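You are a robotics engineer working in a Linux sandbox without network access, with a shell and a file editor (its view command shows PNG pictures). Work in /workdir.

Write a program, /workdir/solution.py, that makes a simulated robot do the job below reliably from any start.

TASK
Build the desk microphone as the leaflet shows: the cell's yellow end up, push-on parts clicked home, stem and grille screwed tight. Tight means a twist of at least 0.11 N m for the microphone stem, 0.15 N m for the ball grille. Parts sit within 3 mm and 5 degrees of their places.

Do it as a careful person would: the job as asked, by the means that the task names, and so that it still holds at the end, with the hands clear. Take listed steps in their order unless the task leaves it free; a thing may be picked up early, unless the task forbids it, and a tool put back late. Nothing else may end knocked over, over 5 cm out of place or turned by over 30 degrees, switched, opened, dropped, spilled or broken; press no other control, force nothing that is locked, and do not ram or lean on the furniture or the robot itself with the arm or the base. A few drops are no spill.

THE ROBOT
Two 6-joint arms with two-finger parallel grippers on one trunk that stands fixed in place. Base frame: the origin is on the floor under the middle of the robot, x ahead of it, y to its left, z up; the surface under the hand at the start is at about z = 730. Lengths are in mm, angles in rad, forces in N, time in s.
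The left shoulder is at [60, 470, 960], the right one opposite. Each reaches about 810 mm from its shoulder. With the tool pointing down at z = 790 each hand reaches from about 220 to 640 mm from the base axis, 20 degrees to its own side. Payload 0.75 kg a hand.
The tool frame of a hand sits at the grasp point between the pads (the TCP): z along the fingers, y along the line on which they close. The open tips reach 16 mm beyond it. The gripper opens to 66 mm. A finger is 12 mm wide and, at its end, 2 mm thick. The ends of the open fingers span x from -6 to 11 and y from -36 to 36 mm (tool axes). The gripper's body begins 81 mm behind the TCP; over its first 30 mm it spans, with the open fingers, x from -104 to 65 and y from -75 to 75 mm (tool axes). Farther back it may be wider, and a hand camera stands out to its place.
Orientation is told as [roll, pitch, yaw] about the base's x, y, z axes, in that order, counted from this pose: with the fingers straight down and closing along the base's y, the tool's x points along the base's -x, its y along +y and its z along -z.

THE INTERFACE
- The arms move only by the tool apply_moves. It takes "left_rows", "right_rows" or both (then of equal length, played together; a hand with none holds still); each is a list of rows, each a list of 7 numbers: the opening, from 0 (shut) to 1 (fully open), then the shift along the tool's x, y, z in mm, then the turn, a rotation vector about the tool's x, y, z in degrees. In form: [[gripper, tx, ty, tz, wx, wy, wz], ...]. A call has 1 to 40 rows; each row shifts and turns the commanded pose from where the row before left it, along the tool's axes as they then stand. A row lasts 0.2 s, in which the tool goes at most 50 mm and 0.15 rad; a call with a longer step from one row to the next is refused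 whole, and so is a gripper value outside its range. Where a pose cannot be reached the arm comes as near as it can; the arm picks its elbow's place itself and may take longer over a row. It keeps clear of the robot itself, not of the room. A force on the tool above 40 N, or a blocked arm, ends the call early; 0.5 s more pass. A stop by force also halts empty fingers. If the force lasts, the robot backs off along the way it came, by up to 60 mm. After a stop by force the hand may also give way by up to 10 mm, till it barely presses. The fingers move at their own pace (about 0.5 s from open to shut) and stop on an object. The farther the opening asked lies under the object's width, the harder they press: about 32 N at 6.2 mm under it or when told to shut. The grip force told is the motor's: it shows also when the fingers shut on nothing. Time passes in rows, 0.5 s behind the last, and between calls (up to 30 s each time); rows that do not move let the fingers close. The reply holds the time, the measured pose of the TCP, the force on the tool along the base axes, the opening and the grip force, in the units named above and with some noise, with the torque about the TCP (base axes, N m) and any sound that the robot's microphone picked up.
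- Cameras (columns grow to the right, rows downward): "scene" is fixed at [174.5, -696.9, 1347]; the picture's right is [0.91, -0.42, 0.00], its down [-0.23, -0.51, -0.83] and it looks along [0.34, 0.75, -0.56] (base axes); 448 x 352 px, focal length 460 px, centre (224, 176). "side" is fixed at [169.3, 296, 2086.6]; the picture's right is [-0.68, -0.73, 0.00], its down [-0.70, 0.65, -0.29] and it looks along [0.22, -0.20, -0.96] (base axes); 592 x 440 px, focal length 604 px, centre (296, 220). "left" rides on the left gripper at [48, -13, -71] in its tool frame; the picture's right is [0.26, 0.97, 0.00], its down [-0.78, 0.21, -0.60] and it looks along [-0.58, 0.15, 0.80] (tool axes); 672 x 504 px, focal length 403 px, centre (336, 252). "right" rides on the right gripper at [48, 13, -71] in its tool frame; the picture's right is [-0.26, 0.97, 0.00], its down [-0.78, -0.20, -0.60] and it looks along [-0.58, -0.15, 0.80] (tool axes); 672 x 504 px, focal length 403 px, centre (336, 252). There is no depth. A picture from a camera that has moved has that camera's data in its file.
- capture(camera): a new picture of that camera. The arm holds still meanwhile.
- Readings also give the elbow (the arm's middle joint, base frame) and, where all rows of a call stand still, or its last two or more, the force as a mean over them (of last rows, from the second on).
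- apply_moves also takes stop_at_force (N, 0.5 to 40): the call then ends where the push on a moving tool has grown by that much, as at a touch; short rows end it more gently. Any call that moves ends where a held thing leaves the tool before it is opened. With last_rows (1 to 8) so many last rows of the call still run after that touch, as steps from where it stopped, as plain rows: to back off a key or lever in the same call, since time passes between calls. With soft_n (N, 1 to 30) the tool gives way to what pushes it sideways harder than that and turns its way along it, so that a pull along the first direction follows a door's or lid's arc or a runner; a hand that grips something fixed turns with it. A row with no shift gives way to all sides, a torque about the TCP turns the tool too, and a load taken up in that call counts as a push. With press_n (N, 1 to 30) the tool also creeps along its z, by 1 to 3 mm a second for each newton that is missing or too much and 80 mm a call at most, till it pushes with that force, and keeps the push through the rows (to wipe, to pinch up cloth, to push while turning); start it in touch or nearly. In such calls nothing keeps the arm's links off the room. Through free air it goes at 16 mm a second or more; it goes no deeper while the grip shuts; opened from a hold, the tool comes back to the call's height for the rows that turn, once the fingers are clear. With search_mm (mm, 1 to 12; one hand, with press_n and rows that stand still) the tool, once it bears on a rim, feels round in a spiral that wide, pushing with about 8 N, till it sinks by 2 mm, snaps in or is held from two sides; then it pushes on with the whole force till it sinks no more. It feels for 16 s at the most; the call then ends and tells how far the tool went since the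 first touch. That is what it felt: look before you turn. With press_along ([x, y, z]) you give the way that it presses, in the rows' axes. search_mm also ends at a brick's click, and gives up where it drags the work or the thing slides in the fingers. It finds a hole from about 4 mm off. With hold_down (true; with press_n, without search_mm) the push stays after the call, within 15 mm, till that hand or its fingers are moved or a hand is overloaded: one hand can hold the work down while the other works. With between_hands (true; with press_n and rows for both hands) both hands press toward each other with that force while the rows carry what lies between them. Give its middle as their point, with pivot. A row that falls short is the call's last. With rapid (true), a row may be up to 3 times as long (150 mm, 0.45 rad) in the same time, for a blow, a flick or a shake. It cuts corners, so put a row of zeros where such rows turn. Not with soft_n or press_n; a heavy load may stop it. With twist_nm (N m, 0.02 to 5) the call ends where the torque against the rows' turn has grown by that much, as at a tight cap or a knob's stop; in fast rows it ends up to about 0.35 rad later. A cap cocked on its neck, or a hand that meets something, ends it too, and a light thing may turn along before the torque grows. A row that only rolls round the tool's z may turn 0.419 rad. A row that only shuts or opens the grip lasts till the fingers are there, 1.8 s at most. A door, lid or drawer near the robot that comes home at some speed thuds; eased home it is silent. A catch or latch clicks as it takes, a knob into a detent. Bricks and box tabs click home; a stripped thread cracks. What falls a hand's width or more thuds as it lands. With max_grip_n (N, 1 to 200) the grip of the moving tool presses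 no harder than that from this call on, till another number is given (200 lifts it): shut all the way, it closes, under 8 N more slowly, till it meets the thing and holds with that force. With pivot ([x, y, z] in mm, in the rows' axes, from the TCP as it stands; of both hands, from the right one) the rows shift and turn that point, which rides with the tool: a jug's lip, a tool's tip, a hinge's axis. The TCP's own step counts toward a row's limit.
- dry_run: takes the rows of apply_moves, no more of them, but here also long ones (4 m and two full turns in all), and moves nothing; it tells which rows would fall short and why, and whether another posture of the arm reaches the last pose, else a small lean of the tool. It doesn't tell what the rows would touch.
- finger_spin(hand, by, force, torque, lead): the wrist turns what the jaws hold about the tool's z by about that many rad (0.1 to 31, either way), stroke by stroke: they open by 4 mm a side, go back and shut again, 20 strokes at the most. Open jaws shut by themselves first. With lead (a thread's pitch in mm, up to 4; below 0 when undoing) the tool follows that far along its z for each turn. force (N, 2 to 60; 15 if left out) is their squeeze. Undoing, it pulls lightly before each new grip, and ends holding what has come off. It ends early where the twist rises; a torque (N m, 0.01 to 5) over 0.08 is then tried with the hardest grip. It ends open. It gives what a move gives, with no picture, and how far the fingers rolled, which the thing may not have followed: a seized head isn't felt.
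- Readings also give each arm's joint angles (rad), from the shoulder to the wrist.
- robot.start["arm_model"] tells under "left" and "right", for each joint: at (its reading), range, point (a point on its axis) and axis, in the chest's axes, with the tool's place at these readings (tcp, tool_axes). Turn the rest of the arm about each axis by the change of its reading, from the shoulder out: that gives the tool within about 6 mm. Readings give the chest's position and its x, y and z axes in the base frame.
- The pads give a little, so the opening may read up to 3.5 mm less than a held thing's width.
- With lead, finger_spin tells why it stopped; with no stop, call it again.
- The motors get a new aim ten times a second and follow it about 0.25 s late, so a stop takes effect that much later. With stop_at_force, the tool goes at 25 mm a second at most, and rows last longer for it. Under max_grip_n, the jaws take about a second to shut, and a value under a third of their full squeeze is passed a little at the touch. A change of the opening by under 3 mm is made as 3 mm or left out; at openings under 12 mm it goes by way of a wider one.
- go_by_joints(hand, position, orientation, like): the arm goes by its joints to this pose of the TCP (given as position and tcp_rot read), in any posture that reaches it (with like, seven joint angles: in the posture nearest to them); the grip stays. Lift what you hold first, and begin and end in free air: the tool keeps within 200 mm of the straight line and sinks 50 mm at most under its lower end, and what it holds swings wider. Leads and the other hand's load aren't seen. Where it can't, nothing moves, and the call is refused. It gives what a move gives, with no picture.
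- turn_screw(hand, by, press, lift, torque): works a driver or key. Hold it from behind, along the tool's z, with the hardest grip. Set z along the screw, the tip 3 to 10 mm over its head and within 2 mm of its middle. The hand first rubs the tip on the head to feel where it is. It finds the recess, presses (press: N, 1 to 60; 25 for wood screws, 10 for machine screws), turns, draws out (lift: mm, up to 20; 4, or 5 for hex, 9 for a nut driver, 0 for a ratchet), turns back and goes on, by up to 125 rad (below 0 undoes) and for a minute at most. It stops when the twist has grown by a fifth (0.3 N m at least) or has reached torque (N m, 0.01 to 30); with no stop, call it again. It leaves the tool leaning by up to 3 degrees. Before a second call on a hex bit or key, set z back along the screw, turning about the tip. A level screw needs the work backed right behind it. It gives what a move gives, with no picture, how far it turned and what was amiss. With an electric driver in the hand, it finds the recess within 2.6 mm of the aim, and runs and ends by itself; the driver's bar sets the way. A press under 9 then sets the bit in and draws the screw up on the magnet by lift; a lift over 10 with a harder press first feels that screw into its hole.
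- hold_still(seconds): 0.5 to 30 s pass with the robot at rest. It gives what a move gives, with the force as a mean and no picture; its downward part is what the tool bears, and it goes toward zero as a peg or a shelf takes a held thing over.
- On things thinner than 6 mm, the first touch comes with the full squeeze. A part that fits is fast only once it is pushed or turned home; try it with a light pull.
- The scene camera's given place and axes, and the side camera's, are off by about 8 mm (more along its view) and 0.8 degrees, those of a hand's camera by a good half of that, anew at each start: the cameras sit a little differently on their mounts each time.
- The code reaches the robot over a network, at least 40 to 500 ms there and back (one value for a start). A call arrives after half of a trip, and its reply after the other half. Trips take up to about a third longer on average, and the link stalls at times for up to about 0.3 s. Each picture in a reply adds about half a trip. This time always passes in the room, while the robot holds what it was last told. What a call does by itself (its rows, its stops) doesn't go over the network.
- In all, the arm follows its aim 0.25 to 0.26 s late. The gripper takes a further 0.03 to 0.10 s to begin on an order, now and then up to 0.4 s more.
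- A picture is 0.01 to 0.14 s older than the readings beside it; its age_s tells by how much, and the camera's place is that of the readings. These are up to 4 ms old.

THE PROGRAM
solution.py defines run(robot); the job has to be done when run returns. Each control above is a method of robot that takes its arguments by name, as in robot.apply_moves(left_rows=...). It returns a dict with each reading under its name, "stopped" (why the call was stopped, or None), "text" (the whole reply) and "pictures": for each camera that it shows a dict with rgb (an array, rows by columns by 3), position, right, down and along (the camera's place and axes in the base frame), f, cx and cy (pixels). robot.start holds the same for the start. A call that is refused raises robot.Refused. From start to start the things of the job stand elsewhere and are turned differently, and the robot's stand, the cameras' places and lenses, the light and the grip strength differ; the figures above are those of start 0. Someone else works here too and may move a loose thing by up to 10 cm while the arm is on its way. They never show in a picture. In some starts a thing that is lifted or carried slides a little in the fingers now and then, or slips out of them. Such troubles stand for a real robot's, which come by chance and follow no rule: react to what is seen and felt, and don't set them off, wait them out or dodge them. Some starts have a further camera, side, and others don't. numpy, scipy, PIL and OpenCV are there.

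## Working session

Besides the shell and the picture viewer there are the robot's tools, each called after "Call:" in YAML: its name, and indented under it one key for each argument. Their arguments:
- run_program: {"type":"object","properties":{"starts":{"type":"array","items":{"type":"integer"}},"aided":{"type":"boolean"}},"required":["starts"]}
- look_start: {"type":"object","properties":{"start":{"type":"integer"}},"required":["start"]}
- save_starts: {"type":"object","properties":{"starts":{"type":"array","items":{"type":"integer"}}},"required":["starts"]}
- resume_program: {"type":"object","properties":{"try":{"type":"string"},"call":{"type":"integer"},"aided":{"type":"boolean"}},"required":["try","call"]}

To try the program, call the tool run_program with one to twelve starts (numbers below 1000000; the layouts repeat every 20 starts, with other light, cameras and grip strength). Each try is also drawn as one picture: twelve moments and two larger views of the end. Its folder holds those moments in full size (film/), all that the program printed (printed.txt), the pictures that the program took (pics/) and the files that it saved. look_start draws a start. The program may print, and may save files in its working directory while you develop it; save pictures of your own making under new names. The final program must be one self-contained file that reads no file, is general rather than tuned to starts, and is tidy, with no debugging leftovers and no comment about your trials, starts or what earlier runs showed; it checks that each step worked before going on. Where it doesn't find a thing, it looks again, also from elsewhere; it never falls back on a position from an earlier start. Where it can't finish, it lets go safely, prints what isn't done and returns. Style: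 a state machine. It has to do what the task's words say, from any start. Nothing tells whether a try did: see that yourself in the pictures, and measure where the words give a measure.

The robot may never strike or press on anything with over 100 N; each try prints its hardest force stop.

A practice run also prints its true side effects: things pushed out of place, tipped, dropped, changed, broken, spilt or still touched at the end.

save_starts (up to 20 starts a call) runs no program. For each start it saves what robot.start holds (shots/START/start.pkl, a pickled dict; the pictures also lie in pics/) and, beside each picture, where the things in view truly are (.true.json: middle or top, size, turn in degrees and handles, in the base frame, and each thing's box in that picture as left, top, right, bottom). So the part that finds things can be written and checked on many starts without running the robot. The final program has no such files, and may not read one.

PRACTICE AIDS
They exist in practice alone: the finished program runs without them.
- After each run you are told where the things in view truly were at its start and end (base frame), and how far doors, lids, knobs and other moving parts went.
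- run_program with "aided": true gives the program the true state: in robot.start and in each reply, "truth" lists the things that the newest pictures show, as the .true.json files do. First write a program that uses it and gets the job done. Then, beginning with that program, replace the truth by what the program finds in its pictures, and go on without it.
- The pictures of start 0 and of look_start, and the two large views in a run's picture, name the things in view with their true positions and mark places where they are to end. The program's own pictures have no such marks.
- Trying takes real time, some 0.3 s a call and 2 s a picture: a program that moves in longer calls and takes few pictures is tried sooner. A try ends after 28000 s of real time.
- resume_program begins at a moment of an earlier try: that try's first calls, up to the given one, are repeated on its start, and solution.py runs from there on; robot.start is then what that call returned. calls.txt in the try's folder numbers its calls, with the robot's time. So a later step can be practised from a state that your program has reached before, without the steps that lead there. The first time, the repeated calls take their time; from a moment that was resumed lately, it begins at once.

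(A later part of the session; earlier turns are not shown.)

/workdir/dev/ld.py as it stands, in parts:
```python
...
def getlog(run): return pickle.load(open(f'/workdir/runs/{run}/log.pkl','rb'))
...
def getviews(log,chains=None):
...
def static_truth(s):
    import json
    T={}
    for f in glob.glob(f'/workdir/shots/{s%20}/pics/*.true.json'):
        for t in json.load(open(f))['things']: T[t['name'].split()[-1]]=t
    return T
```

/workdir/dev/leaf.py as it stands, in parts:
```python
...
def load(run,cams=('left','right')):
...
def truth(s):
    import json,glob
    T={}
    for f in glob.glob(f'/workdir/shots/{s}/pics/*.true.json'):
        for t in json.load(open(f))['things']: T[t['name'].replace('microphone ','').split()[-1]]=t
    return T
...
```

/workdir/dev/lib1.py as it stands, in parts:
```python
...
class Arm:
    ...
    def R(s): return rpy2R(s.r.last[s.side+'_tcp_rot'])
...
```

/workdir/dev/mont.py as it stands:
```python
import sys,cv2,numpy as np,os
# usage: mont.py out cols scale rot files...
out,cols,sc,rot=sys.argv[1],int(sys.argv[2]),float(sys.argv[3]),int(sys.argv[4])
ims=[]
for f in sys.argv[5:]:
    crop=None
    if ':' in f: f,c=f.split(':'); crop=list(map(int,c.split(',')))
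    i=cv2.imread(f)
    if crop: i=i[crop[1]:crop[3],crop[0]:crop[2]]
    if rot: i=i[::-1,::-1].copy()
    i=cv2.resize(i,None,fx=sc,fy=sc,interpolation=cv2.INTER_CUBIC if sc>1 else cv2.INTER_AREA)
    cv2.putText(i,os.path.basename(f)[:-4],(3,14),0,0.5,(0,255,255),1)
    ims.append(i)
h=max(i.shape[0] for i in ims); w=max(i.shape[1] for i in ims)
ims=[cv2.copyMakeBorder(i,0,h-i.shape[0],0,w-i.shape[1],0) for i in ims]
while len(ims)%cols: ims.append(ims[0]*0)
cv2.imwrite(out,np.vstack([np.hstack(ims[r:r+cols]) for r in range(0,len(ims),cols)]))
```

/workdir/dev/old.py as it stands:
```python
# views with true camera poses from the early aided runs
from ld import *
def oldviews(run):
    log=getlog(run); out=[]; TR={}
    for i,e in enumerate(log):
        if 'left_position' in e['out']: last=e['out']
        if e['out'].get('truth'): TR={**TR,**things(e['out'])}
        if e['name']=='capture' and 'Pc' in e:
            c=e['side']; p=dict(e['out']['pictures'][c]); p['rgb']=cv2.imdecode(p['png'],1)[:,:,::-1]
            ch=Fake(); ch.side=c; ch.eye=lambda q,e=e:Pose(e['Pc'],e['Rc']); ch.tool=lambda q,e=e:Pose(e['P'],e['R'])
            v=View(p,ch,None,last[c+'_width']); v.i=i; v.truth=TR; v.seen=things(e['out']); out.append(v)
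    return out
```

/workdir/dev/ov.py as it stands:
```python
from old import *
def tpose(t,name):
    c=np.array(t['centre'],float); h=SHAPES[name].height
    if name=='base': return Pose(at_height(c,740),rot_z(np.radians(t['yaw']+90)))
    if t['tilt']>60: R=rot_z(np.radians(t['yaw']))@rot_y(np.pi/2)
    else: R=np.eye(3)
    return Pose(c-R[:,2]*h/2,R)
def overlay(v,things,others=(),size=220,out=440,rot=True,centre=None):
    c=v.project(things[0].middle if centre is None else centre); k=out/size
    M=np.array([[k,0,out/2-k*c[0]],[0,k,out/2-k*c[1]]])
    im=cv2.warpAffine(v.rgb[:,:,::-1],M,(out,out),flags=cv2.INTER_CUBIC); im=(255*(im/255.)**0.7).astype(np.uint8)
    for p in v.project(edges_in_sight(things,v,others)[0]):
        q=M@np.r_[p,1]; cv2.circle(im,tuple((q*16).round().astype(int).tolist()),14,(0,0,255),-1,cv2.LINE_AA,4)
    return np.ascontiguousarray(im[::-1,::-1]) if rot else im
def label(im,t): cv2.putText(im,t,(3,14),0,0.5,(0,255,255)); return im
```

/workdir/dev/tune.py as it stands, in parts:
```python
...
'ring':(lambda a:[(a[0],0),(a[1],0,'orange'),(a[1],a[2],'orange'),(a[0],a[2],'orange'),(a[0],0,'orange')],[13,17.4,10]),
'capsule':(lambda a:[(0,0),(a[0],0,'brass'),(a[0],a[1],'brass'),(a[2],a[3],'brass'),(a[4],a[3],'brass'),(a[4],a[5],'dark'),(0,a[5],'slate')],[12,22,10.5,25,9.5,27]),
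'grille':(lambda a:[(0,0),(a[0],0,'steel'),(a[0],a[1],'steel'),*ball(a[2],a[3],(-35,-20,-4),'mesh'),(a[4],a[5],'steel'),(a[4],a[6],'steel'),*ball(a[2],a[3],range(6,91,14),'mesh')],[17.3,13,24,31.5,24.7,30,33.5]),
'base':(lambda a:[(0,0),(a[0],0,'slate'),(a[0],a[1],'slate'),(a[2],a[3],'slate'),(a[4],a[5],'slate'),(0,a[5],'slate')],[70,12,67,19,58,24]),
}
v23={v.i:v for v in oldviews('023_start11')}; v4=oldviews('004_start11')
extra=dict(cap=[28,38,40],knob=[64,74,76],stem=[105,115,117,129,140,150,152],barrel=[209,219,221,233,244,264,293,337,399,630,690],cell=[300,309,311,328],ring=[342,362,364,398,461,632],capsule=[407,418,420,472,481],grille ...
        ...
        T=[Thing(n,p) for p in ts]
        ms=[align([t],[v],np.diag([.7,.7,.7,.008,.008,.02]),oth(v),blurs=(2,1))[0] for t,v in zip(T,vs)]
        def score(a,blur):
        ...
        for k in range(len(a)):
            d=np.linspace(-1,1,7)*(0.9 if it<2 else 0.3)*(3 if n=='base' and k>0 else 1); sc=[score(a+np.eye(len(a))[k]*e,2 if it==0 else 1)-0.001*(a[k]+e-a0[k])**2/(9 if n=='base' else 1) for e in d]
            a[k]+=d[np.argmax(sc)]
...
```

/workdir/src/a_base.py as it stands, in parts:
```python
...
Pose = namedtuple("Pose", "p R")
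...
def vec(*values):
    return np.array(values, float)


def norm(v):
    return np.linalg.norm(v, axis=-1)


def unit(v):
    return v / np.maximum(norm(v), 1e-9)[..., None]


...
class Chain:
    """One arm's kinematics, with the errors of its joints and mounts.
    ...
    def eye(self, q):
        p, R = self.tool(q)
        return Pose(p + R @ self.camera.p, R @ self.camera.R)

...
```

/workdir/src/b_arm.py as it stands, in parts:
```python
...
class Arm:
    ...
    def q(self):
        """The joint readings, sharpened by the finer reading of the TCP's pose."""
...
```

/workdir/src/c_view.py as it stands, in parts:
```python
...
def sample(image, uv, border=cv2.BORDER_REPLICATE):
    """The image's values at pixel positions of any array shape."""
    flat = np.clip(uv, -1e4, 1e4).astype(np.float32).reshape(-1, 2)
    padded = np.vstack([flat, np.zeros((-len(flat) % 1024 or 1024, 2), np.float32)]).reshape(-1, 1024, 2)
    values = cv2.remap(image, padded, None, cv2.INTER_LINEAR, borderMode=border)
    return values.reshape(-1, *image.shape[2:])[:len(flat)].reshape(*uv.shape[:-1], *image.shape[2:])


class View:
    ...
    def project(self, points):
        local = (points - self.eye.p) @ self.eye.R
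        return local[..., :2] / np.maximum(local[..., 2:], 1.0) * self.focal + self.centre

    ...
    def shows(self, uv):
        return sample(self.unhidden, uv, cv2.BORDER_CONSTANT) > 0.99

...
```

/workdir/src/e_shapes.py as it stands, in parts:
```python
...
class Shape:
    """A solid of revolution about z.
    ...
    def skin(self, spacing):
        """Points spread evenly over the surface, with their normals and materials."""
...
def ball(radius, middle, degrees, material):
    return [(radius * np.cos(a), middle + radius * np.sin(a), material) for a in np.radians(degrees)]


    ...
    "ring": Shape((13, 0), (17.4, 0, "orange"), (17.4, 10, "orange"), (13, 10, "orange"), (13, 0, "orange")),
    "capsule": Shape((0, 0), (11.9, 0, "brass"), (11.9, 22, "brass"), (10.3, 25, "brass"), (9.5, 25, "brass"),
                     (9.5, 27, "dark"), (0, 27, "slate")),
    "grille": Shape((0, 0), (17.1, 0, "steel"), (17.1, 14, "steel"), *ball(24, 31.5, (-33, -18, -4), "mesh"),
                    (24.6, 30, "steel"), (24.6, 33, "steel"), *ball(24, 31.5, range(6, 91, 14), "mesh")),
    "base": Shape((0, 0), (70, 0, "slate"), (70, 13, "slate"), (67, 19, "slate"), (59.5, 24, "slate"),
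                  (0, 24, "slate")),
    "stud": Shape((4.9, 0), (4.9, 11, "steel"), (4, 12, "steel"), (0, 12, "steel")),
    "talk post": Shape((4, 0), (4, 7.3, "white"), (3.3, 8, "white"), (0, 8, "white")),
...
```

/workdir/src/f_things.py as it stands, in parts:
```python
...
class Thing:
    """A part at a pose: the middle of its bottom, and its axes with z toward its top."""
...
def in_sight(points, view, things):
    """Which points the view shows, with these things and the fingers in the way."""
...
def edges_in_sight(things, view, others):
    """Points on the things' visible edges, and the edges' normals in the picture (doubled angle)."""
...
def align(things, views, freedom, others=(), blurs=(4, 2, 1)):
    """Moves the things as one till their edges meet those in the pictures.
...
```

View /workdir/v/a.png

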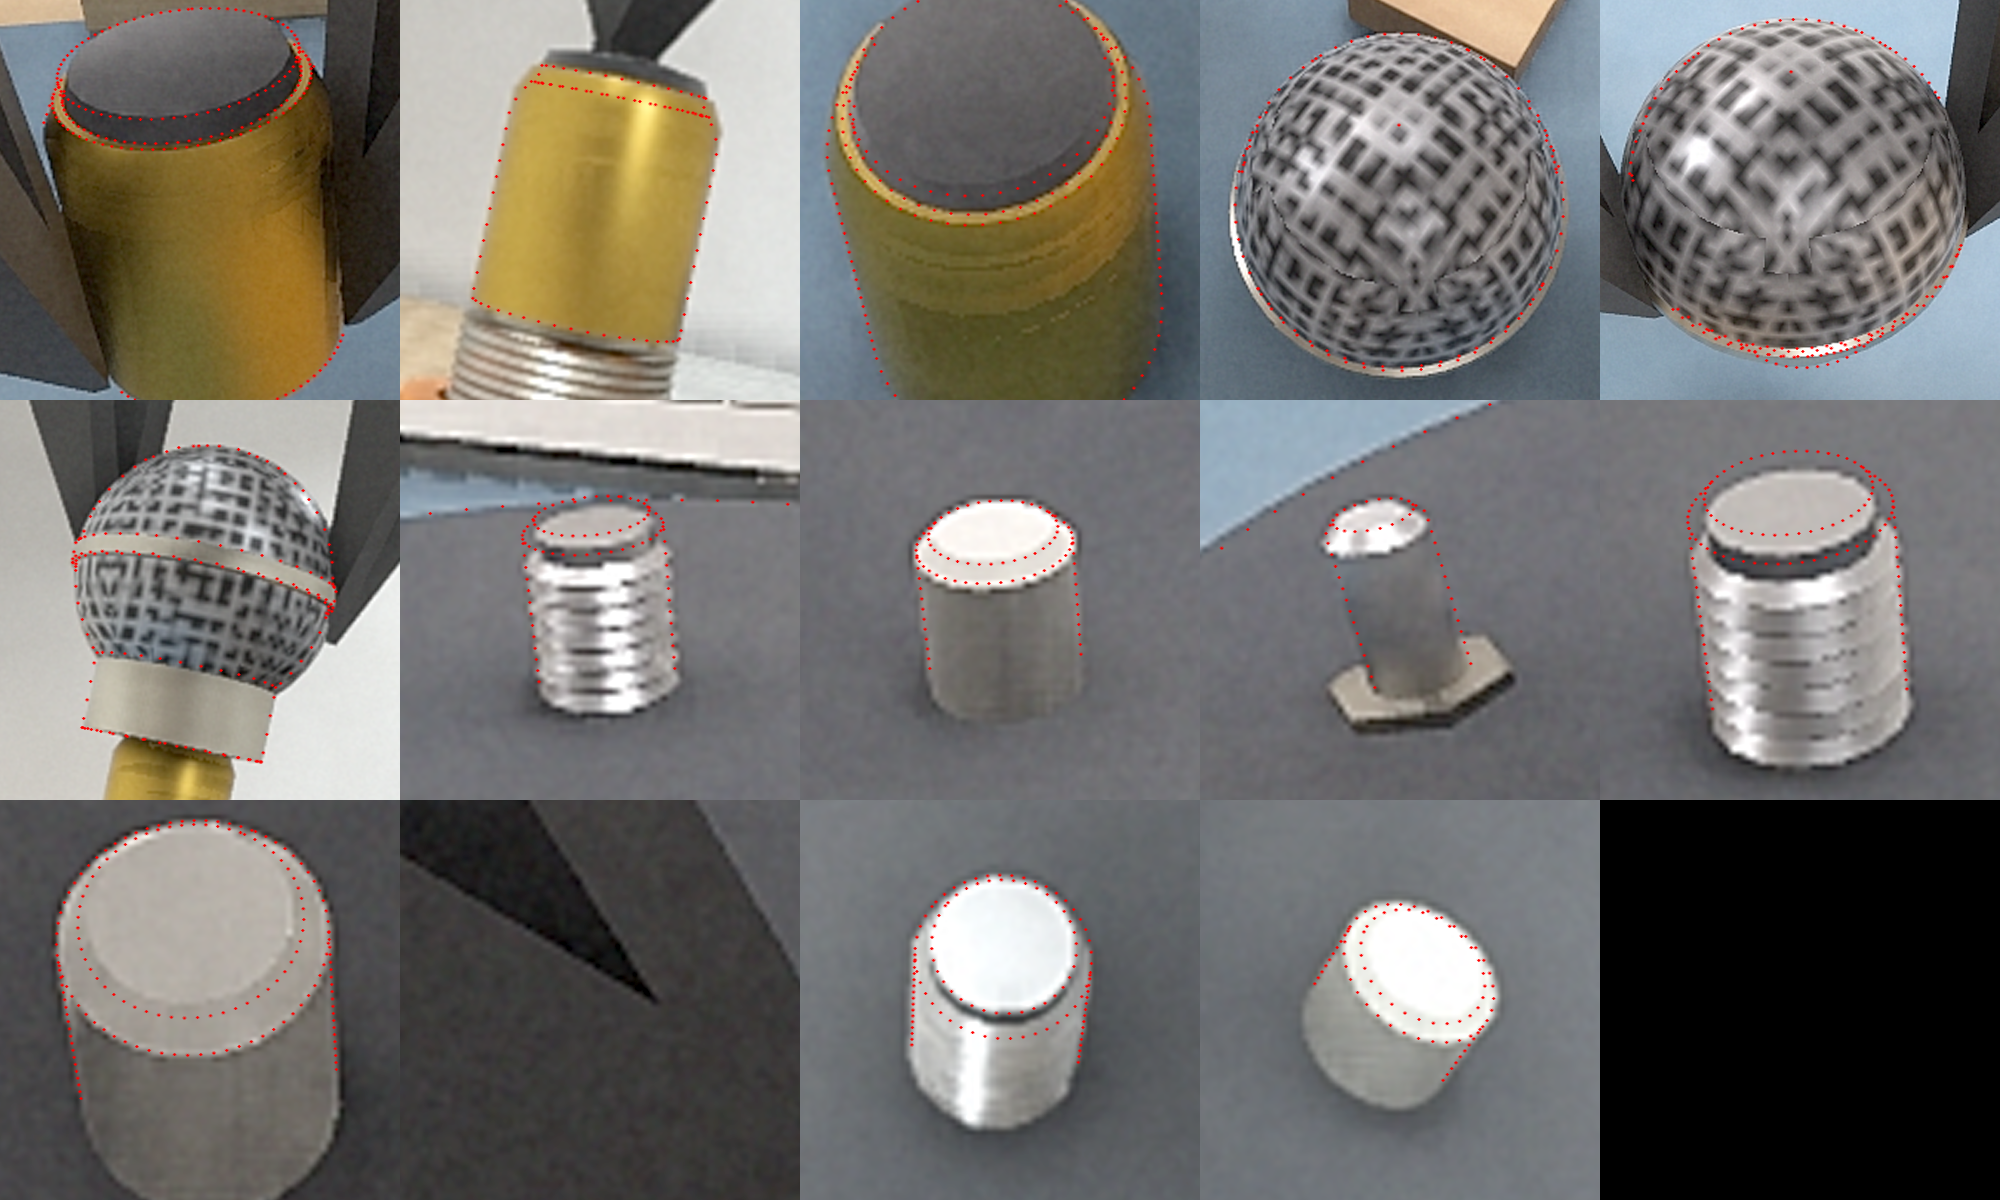

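```bash
cd /workdir; python - <<'EOF'
s=open('src/e_shapes.py').read()
i=s.index('    "stud": Shape')
s=s[:i]+'''    "stud": Shape((0, 0), (4.8, 0, "steel"), (4.8, 10, "steel"), (3.9, 11, "steel"), (3.9, 12, "steel"),
                  (0, 12, "steel")),
    "talk post": Shape((0, 0), (4, 0, "steel"), (4, 7, "steel"), (3, 8, "steel"), (0, 8, "steel")),
    "gain post": Shape((0, 1), (3, 1, "steel"), (3, 10, "steel"), (2, 11, "steel"), (0, 11, "steel")),
}
'''
open('src/e_shapes.py','w').write(s)
s=open('dev/tune.py').read()
s=s.replace("""(a[4],a[5],'dark'),(0,a[5],'slate')],[12,22,10.5,25,9.5,27])""","""(a[6],a[5],'dark'),(0,a[5],'slate')],[11.9,22.5,10.2,25.5,9.5,27,8.7])""")
s=s.replace("[17.3,13,24,31.5,24.7,30,33.5]","[17.1,13.5,23.8,31.5,24.7,30,33]")
s=s.replace("(0.9 if it<2 else 0.3)","0.15").replace("2 if it==0 else 1)-0.001*","1)-0.01*")
s=s.replace("np.diag([.7,.7,.7,.008,.008,.02])","np.diag([.5,.5,.3,.004,.004,.02])")
open('dev/tune.py','w').write(s)
EOF
cd dev; (OMP_NUM_THREADS=1 python tune.py capsule > /tmp/a.txt &  OMP_NUM_THREADS=1 python tune.py grille > /tmp/b.txt; wait); cat /tmp/a.txt /tmp/b.txt; python mont.py ../v/a.png 1 0.75 0 ../v/capsule.png ../v/grille.png
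```

```text
capsule 9 0.347 [11.9  22.5  10.2  25.55  9.65 27.15  8.85]
capsule 9 0.365 [11.9  22.65 10.2  25.4   9.8  27.2   9.  ]
capsule 9 0.389 [11.9  22.7  10.05 25.3   9.85 27.2   9.15]
capsule 9 0.423 [11.9  22.55  9.9  25.2   9.85 27.2   9.15]
capsule 9 0.43 [11.85 22.6   9.9  25.2   9.85 27.2   9.15]
[0.62 0.12 0.26]
grille 8 0.32 [16.95 13.35 23.95 31.65 24.7  29.95 33.15]
grille 8 0.344 [16.9  13.2  24.05 31.8  24.7  29.95 33.25]
grille 8 0.362 [16.9  13.15 24.1  31.9  24.7  29.85 33.3 ]
grille 8 0.371 [16.9  13.15 24.15 31.95 24.7  29.85 33.3 ]
grille 8 0.376 [16.9  13.2  24.2  32.   24.7  29.85 33.3 ]
[0.33 0.4  0.17]
```

View /workdir/v/a.png

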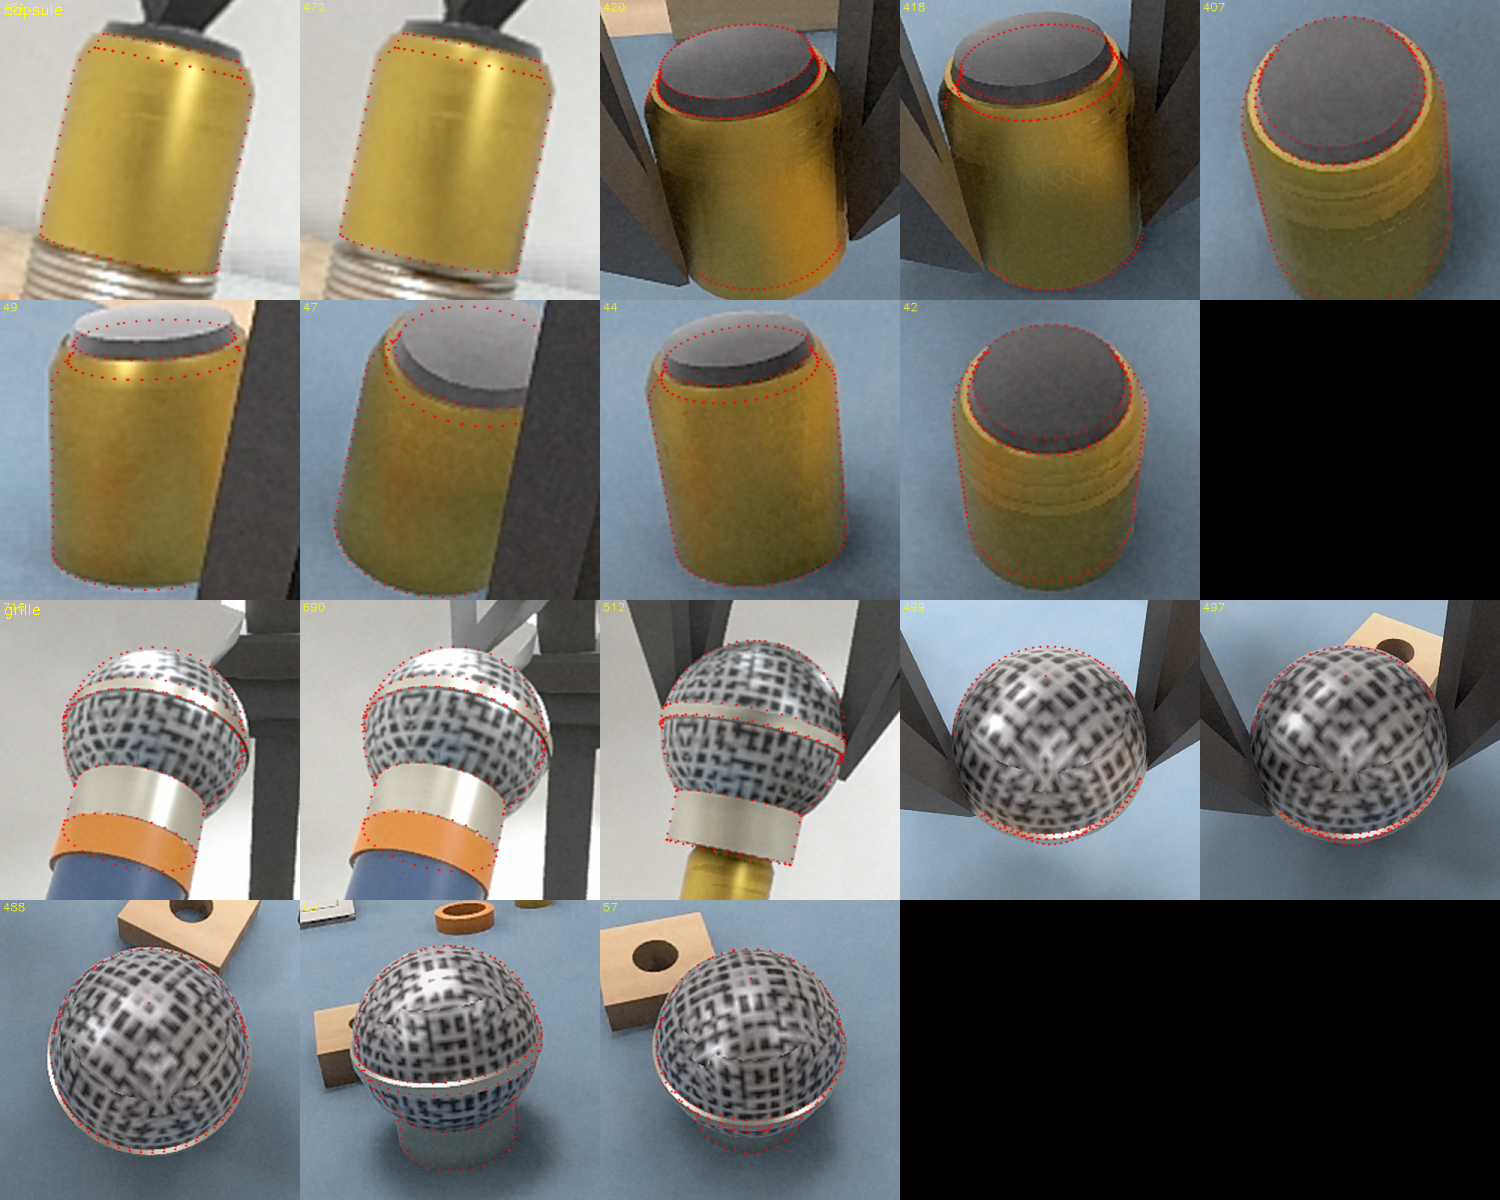

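```bash
cd /workdir; python - <<'EOF'
s=open('src/e_shapes.py').read()
s=s.replace('''(11.9, 22, "brass"), (10.3, 25, "brass"), (9.5, 25, "brass"),
                     (9.5, 27, "dark"), (0, 27, "slate")''','''(11.9, 22.6, "brass"), (10.3, 25.4, "brass"),
                     (9.6, 25.4, "brass"), (9.1, 27.2, "dark"), (0, 27.2, "slate")''')
s=s.replace('''(17.1, 0, "steel"), (17.1, 14, "steel"), *ball(24, 31.5, (-33, -18, -4), "mesh"),
                    (24.6, 30, "steel"), (24.6, 33, "steel"), *ball(24, 31.5, range(6, 91, 14), "mesh")''','''(17, 0, "steel"), (17, 13.4, "steel"), *ball(24, 31.7, (-33, -18, -4), "mesh"),
                    (24.7, 30, "steel"), (24.7, 33.3, "steel"), *ball(24, 31.7, range(6, 91, 14), "mesh")''')
open('src/e_shapes.py','w').write(s)
EOF
cat > dev/t.py <<'EOF'
from ov import *
cal=pickle.load(open('cal24.pkl','rb')); NAMES='base cap knob stem barrel cell ring capsule grille'.split()
fits={}
for s in range(10):
    ch={k:Chain(k,e) for k,e in cal[s][0].items()}
    vs=getviews(getlog(f'024_start{s}'),ch); T=vs[-1].truth; S=static_truth(s); D=[];P=[]; out={}
    sv=vs[8:13]+vs[21:26]
    for n in NAMES:
        tt=dict(T[n]); 
        if n in('stem','barrel'): tt['yaw']=S[n]['yaw']
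        t=Thing(n,tpose(tt,n)); p0=t.middle
        vv=[v for v in sv if v.shows(v.project(p0)[None])[0]]
        if len(vv)<2: print(n,'views',len(vv))
        if not vv: continue
        fr=np.diag([3,3,3,0,0,.1])[[0,1,2,5] if n in('base','stem','barrel') else [0,1,2]]
        m=align([t],vv,fr)
        if n in('stem','barrel'):
            tt['yaw']+=180; u=Thing(n,tpose(tt,n)); m2=align([u],vv,fr)
            if m2>m: t,m=u,m2
        out[n]=(t.pose,m[0]); D.append(t.middle-p0); P.append(p0)
    D=np.array(D);P=np.array(P); fits[s]=out
    A=np.c_[np.ones(len(P)),(P[:,:2]-[400,0])/300]; c=np.linalg.lstsq(A,D,rcond=None)[0]
    print(s,'mean',c[0],'dz/dx,dz/dy per300',c[1:,2],'yaw',c[2,0].round(1),'res',(D-A@c).std(0),'met',np.array([m for _,m in out.values()]))
pickle.dump({s:{n:(tuple(p),m) for n,(p,m) in o.items()} for s,o in fits.items()},open('fit24.pkl','wb'))
EOF
cd dev; time python t.py
```

```text
0 mean [-3.52 -2.94 -1.38] dz/dx,dz/dy per300 [2.94 0.75] yaw 0.4 res [0.57 1.35 1.23] met [0.58 0.6  0.56 0.34 0.22 0.6  0.71 0.52 0.33]
1 mean [-4.94 -1.49 -3.22] dz/dx,dz/dy per300 [-2.48 -0.2 ] yaw 1.1 res [0.73 0.39 2.6 ] met [0.47 0.5  0.54 0.28 0.35 0.66 0.67 0.4  0.26]
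2 mean [ 0.16 -0.21 -0.09] dz/dx,dz/dy per300 [0.37 0.06] yaw -0.2 res [1.47 0.65 1.06] met [0.55 0.61 0.57 0.22 0.34 0.58 0.72 0.5  0.4 ]
3 mean [-5.22 -0.39 -0.95] dz/dx,dz/dy per300 [-0.48 -0.29] yaw 0.2 res [0.3  0.7  1.11] met [0.52 0.59 0.59 0.32 0.19 0.55 0.72 0.56 0.33]
4 mean [ 0.69 -0.63 -0.54] dz/dx,dz/dy per300 [-1.27 -0.82] yaw 0.1 res [1.22 1.65 0.66] met [0.59 0.66 0.58 0.28 0.21 0.61 0.68 0.5  0.32]
5 mean [-0.48 -3.78  0.92] dz/dx,dz/dy per300 [1.73 2.43] yaw 1.8 res [1.74 1.05 0.91] met [0.51 0.56 0.5  0.33 0.23 0.55 0.62 0.43 0.3 ]
6 mean [ 1.99 -3.33  0.03] dz/dx,dz/dy per300 [1.45 0.51] yaw 0.2 res [1.06 0.5  0.62] met [0.58 0.68 0.59 0.34 0.31 0.65 0.71 0.53 0.35]
7 mean [ 5.5  -0.22  0.38] dz/dx,dz/dy per300 [2.4  0.28] yaw -2.8 res [2.64 0.82 2.19] met [0.54 0.63 0.53 0.03 0.08 0.57 0.7  0.47 0.33]
8 mean [ 1.94  0.17 -0.26] dz/dx,dz/dy per300 [-1.32  0.7 ] yaw 0.1 res [2.36 1.24 1.91] met [0.56 0.62 0.43 0.35 0.28 0.54 0.74 0.5  0.24]
9 mean [5.58 0.38 0.39] dz/dx,dz/dy per300 [ 0.96 -0.12] yaw -1.6 res [1.87 1.25 0.97] met [0.56 0.62 0.62 0.25 0.19 0.58 0.71 0.51 0.31]
real	0m16.413s
user	0m16.152s
sys	0m0.233s
```

```bash
cd /workdir; cat > dev/col.py <<'EOF'
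from ov import *
cal=pickle.load(open('cal24.pkl','rb')); fits=pickle.load(open('fit24.pkl','rb'))
names=list(MATERIALS); data={}
MAT=vec(98,121,141)
def gain(vs):
    c=np.vstack([v.rgb[::6,::6][v.unhidden[::6,::6]>0] for v in vs]).astype(float)
    c=c[(c[:,2]>c[:,0]*1.2)&(c[:,2]<c[:,0]*1.9)&(c[:,1]>50)]
    return MAT/np.median(c,0)
def collect(v,ts,g,which=None):
    for t in ts:
        if which and t.name not in which: continue
        for pc in t.pieces:
            P,N,Mt=pc.shape.skin(2.0 if pc.name!='base' else 6); p,R=pc.pose; P=p+P@R.T; N=N@R.T
            ok=np.sum(N*unit(v.eye.p-P),1)>0.35
            ok[ok]=in_sight(P[ok],v,ts)
            E=v.project(edges_in_sight([t],v,ts)[0]); uv=v.project(P)
            if not ok.any() or not len(E): continue
            ok&=norm(uv[:,None]-E[None]).min(1)>2
            if not ok.any(): continue
            c=sample(cv2.GaussianBlur(v.rgb,(0,0),0.8),uv[ok])*g
            for m in set(Mt[ok]): data.setdefault((names[m],pc.name),[]).append(c[Mt[ok]==m])
for s in range(10):
    ch={k:Chain(k,e) for k,e in cal[s][0].items()}
    vs=getviews(getlog(f'024_start{s}'),ch); ts=[Thing(n,Pose(*p)) for n,(p,m) in fits[s].items() if m>0.24]
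    for side in ('left','right'):
        sv=[v for v in vs[8:13]+vs[21:26] if v.side==side]; g=gain([v for v in vs if v.side==side]); b=fits[s]['base'][0][0]
        for v in sv:
            collect(v,ts,g)
            G=np.stack(np.meshgrid(np.arange(-195,100,9.)+b[0],np.arange(-365,365,9.)+b[1],[740]),-1).reshape(-1,3)
            G=G[norm(G[:,:2]-b[:2]-[-60,-180])>55]; G=G[in_sight(G,v,ts)]
            if len(G): data.setdefault(('mat',''),[]).append(sample(v.rgb,v.project(G))*g)
            G=np.stack(np.meshgrid(np.arange(-195,100,9.)+b[0],np.r_[-460:-400:9,400:460:9]+b[1],[730]),-1).reshape(-1,3); G=G[in_sight(G,v,ts)]
            if len(G): data.setdefault(('wood',''),[]).append(sample(v.rgb,v.project(G))*g)
vs={v.i:v for v in oldviews('023_start11')}; v4=oldviews('004_start11')
extra=dict(cap=[28,38,40,50],knob=[64,74,76,86],stem=[140,150,152,162],barrel=[244,264,275,293,337],cell=[300,309,311,327],ring=[342,362,364,376],capsule=[407,418,420,437],grille=[488,497,499,511],base=[22])
G={k:gain([v for v in v4 if v.side==k]) for k in ('left','right')}
far=data; data={}
for n,ii in extra.items():
    for i in ii:
        v=vs[i]; t=Thing(n,tpose(v.truth[n],n)); align([t],[v],np.diag([.7,.7,.7,.01,.01,.02])); collect(v,[t],G[v.side])
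pickle.dump(({k:np.vstack(a) for k,a in far.items()},{k:np.vstack(a) for k,a in data.items()}),open('col.pkl','wb'))
EOF
cat > dev/t.py <<'EOF'
from ld import *
far,near=pickle.load(open('col.pkl','rb'))
def feat(c): l=np.log(c+12.); return np.c_[l[:,0]-l[:,1],l[:,2]-l[:,1],l.mean(1)]
for k in sorted(far):
    o=[]
    for d in (far,near):
        if k in d: f=feat(d[k]); q=np.percentile(f,[7,50,93],axis=0); o.append(f'{len(f):6d} '+' '.join(str(q[:,i]) for i in range(3)))
    print(f'{k[0]:7s}{k[1]:10s}',' | '.join(o))
EOF
cd dev; python col.py; python t.py
```

```text
blue   barrel       6454 [-0.38 -0.26 -0.14] [0.22 0.37 0.43] [4.03 4.54 4.82] |    877 [-0.36 -0.29 -0.1 ] [0.22 0.35 0.4 ] [3.86 4.04 4.2 ]
brass  capsule      2834 [0.02 0.07 0.27] [-0.9  -0.7  -0.43] [4.   4.16 4.33] |    501 [0.06 0.22 0.39] [-1.16 -0.87 -0.6 ] [3.56 4.05 4.38]
dark   barrel         22 [-0.07  0.02  0.06] [-0.1  -0.05  0.04] [3.82 4.14 4.54] |    176 [0.05 0.12 0.17] [-0.33 -0.25 -0.08] [2.81 3.2  4.43]
dark   capsule         4 [0.07 0.1  0.15] [-0.41 -0.33 -0.22] [4.6  4.72 4.91] |     23 [-0.    0.02  0.08] [-0.03  0.    0.04] [3.32 3.8  4.13]
dark   cell         1841 [-0.16 -0.09  0.13] [-0.17  0.11  0.15] [3.67 3.85 4.07] |    391 [-0.15 -0.1   0.08] [-0.06  0.11  0.15] [3.27 3.59 3.92]
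dark   knob         1593 [-0.18 -0.06  0.03] [-0.01  0.09  0.15] [3.37 3.68 4.19] |    230 [-0.12 -0.04  0.02] [0.01 0.07 0.11] [3.27 3.59 3.83]
green  cap          3058 [-1.07 -0.78 -0.56] [-0.59 -0.5  -0.36] [4.04 4.82 5.1 ] |    430 [-1.05 -0.81 -0.6 ] [-0.6  -0.49 -0.4 ] [3.94 4.2  4.61]
mat                89093 [-0.21 -0.19 -0.17] [0.12 0.14 0.16] [4.67 4.89 5.04]
mesh   grille      18394 [-0.03  0.02  0.06] [-0.03  0.02  0.06] [4.42 4.79 5.24] |   1600 [-0.    0.04  0.07] [-0.04  0.    0.04] [3.94 4.62 5.17]
orange ring         3355 [0.27 0.5  0.66] [-0.95 -0.53 -0.22] [4.03 4.88 5.15] |    827 [0.53 0.6  0.66] [-0.86 -0.68 -0.42] [3.78 4.23 4.84]
slate  base        18423 [-0.04 -0.01  0.01] [0.03 0.06 0.08] [4.16 4.51 4.67] |    237 [-0.03 -0.02 -0.  ] [0.04 0.06 0.07] [4.13 4.25 4.51]
slate  capsule      2022 [0.01 0.03 0.05] [-0.02  0.01  0.03] [4.26 4.48 4.63] |    244 [0.01 0.02 0.04] [-0.01  0.01  0.03] [4.28 4.51 4.75]
steel  barrel       1650 [-0.09  0.06  0.15] [-0.2  -0.09  0.04] [4.29 4.73 5.45] |    583 [0.03 0.06 0.1 ] [-0.16 -0.09 -0.04] [4.25 4.71 5.07]
steel  gain post      25 [0.03 0.05 0.06] [-0.08 -0.06 -0.03] [4.46 4.63 4.93]
steel  grille       2540 [-0.19 -0.14  0.04] [-0.04  0.06  0.12] [4.02 4.25 4.96]
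steel  stem         8452 [-0.17  0.01  0.04] [-0.02  0.02  0.14] [4.47 5.12 5.52] |    605 [-0.17 -0.03  0.07] [-0.11  0.02  0.15] [4.01 4.45 4.97]
steel  stud          366 [-0.01  0.02  0.05] [-0.02  0.    0.03] [4.92 5.36 5.64] |     23 [0.   0.02 0.04] [-0.04  0.02  0.03] [4.48 5.25 5.33]
steel  talk post      97 [-0.02  0.02  0.04] [-0.04 -0.03  0.01] [4.87 5.52 5.63] |     13 [0.01 0.02 0.03] [-0.03 -0.02  0.02] [4.61 4.69 5.35]
white  knob         1531 [-0.04  0.02  0.05] [-0.02  0.01  0.04] [5.43 5.57 5.7 ] |    213 [-0.    0.02  0.03] [-0.01  0.    0.02] [4.56 4.84 5.34]
wood               14089 [0.14 0.17 0.19] [-0.3  -0.25 -0.21] [5.05 5.2  5.35]
yellow cell         1491 [0.04 0.15 0.22] [-1.25 -0.65 -0.12] [4.56 5.14 5.51] |    274 [0.09 0.22 0.28] [-1.3  -0.95 -0.15] [3.4  4.41 5.13]
```

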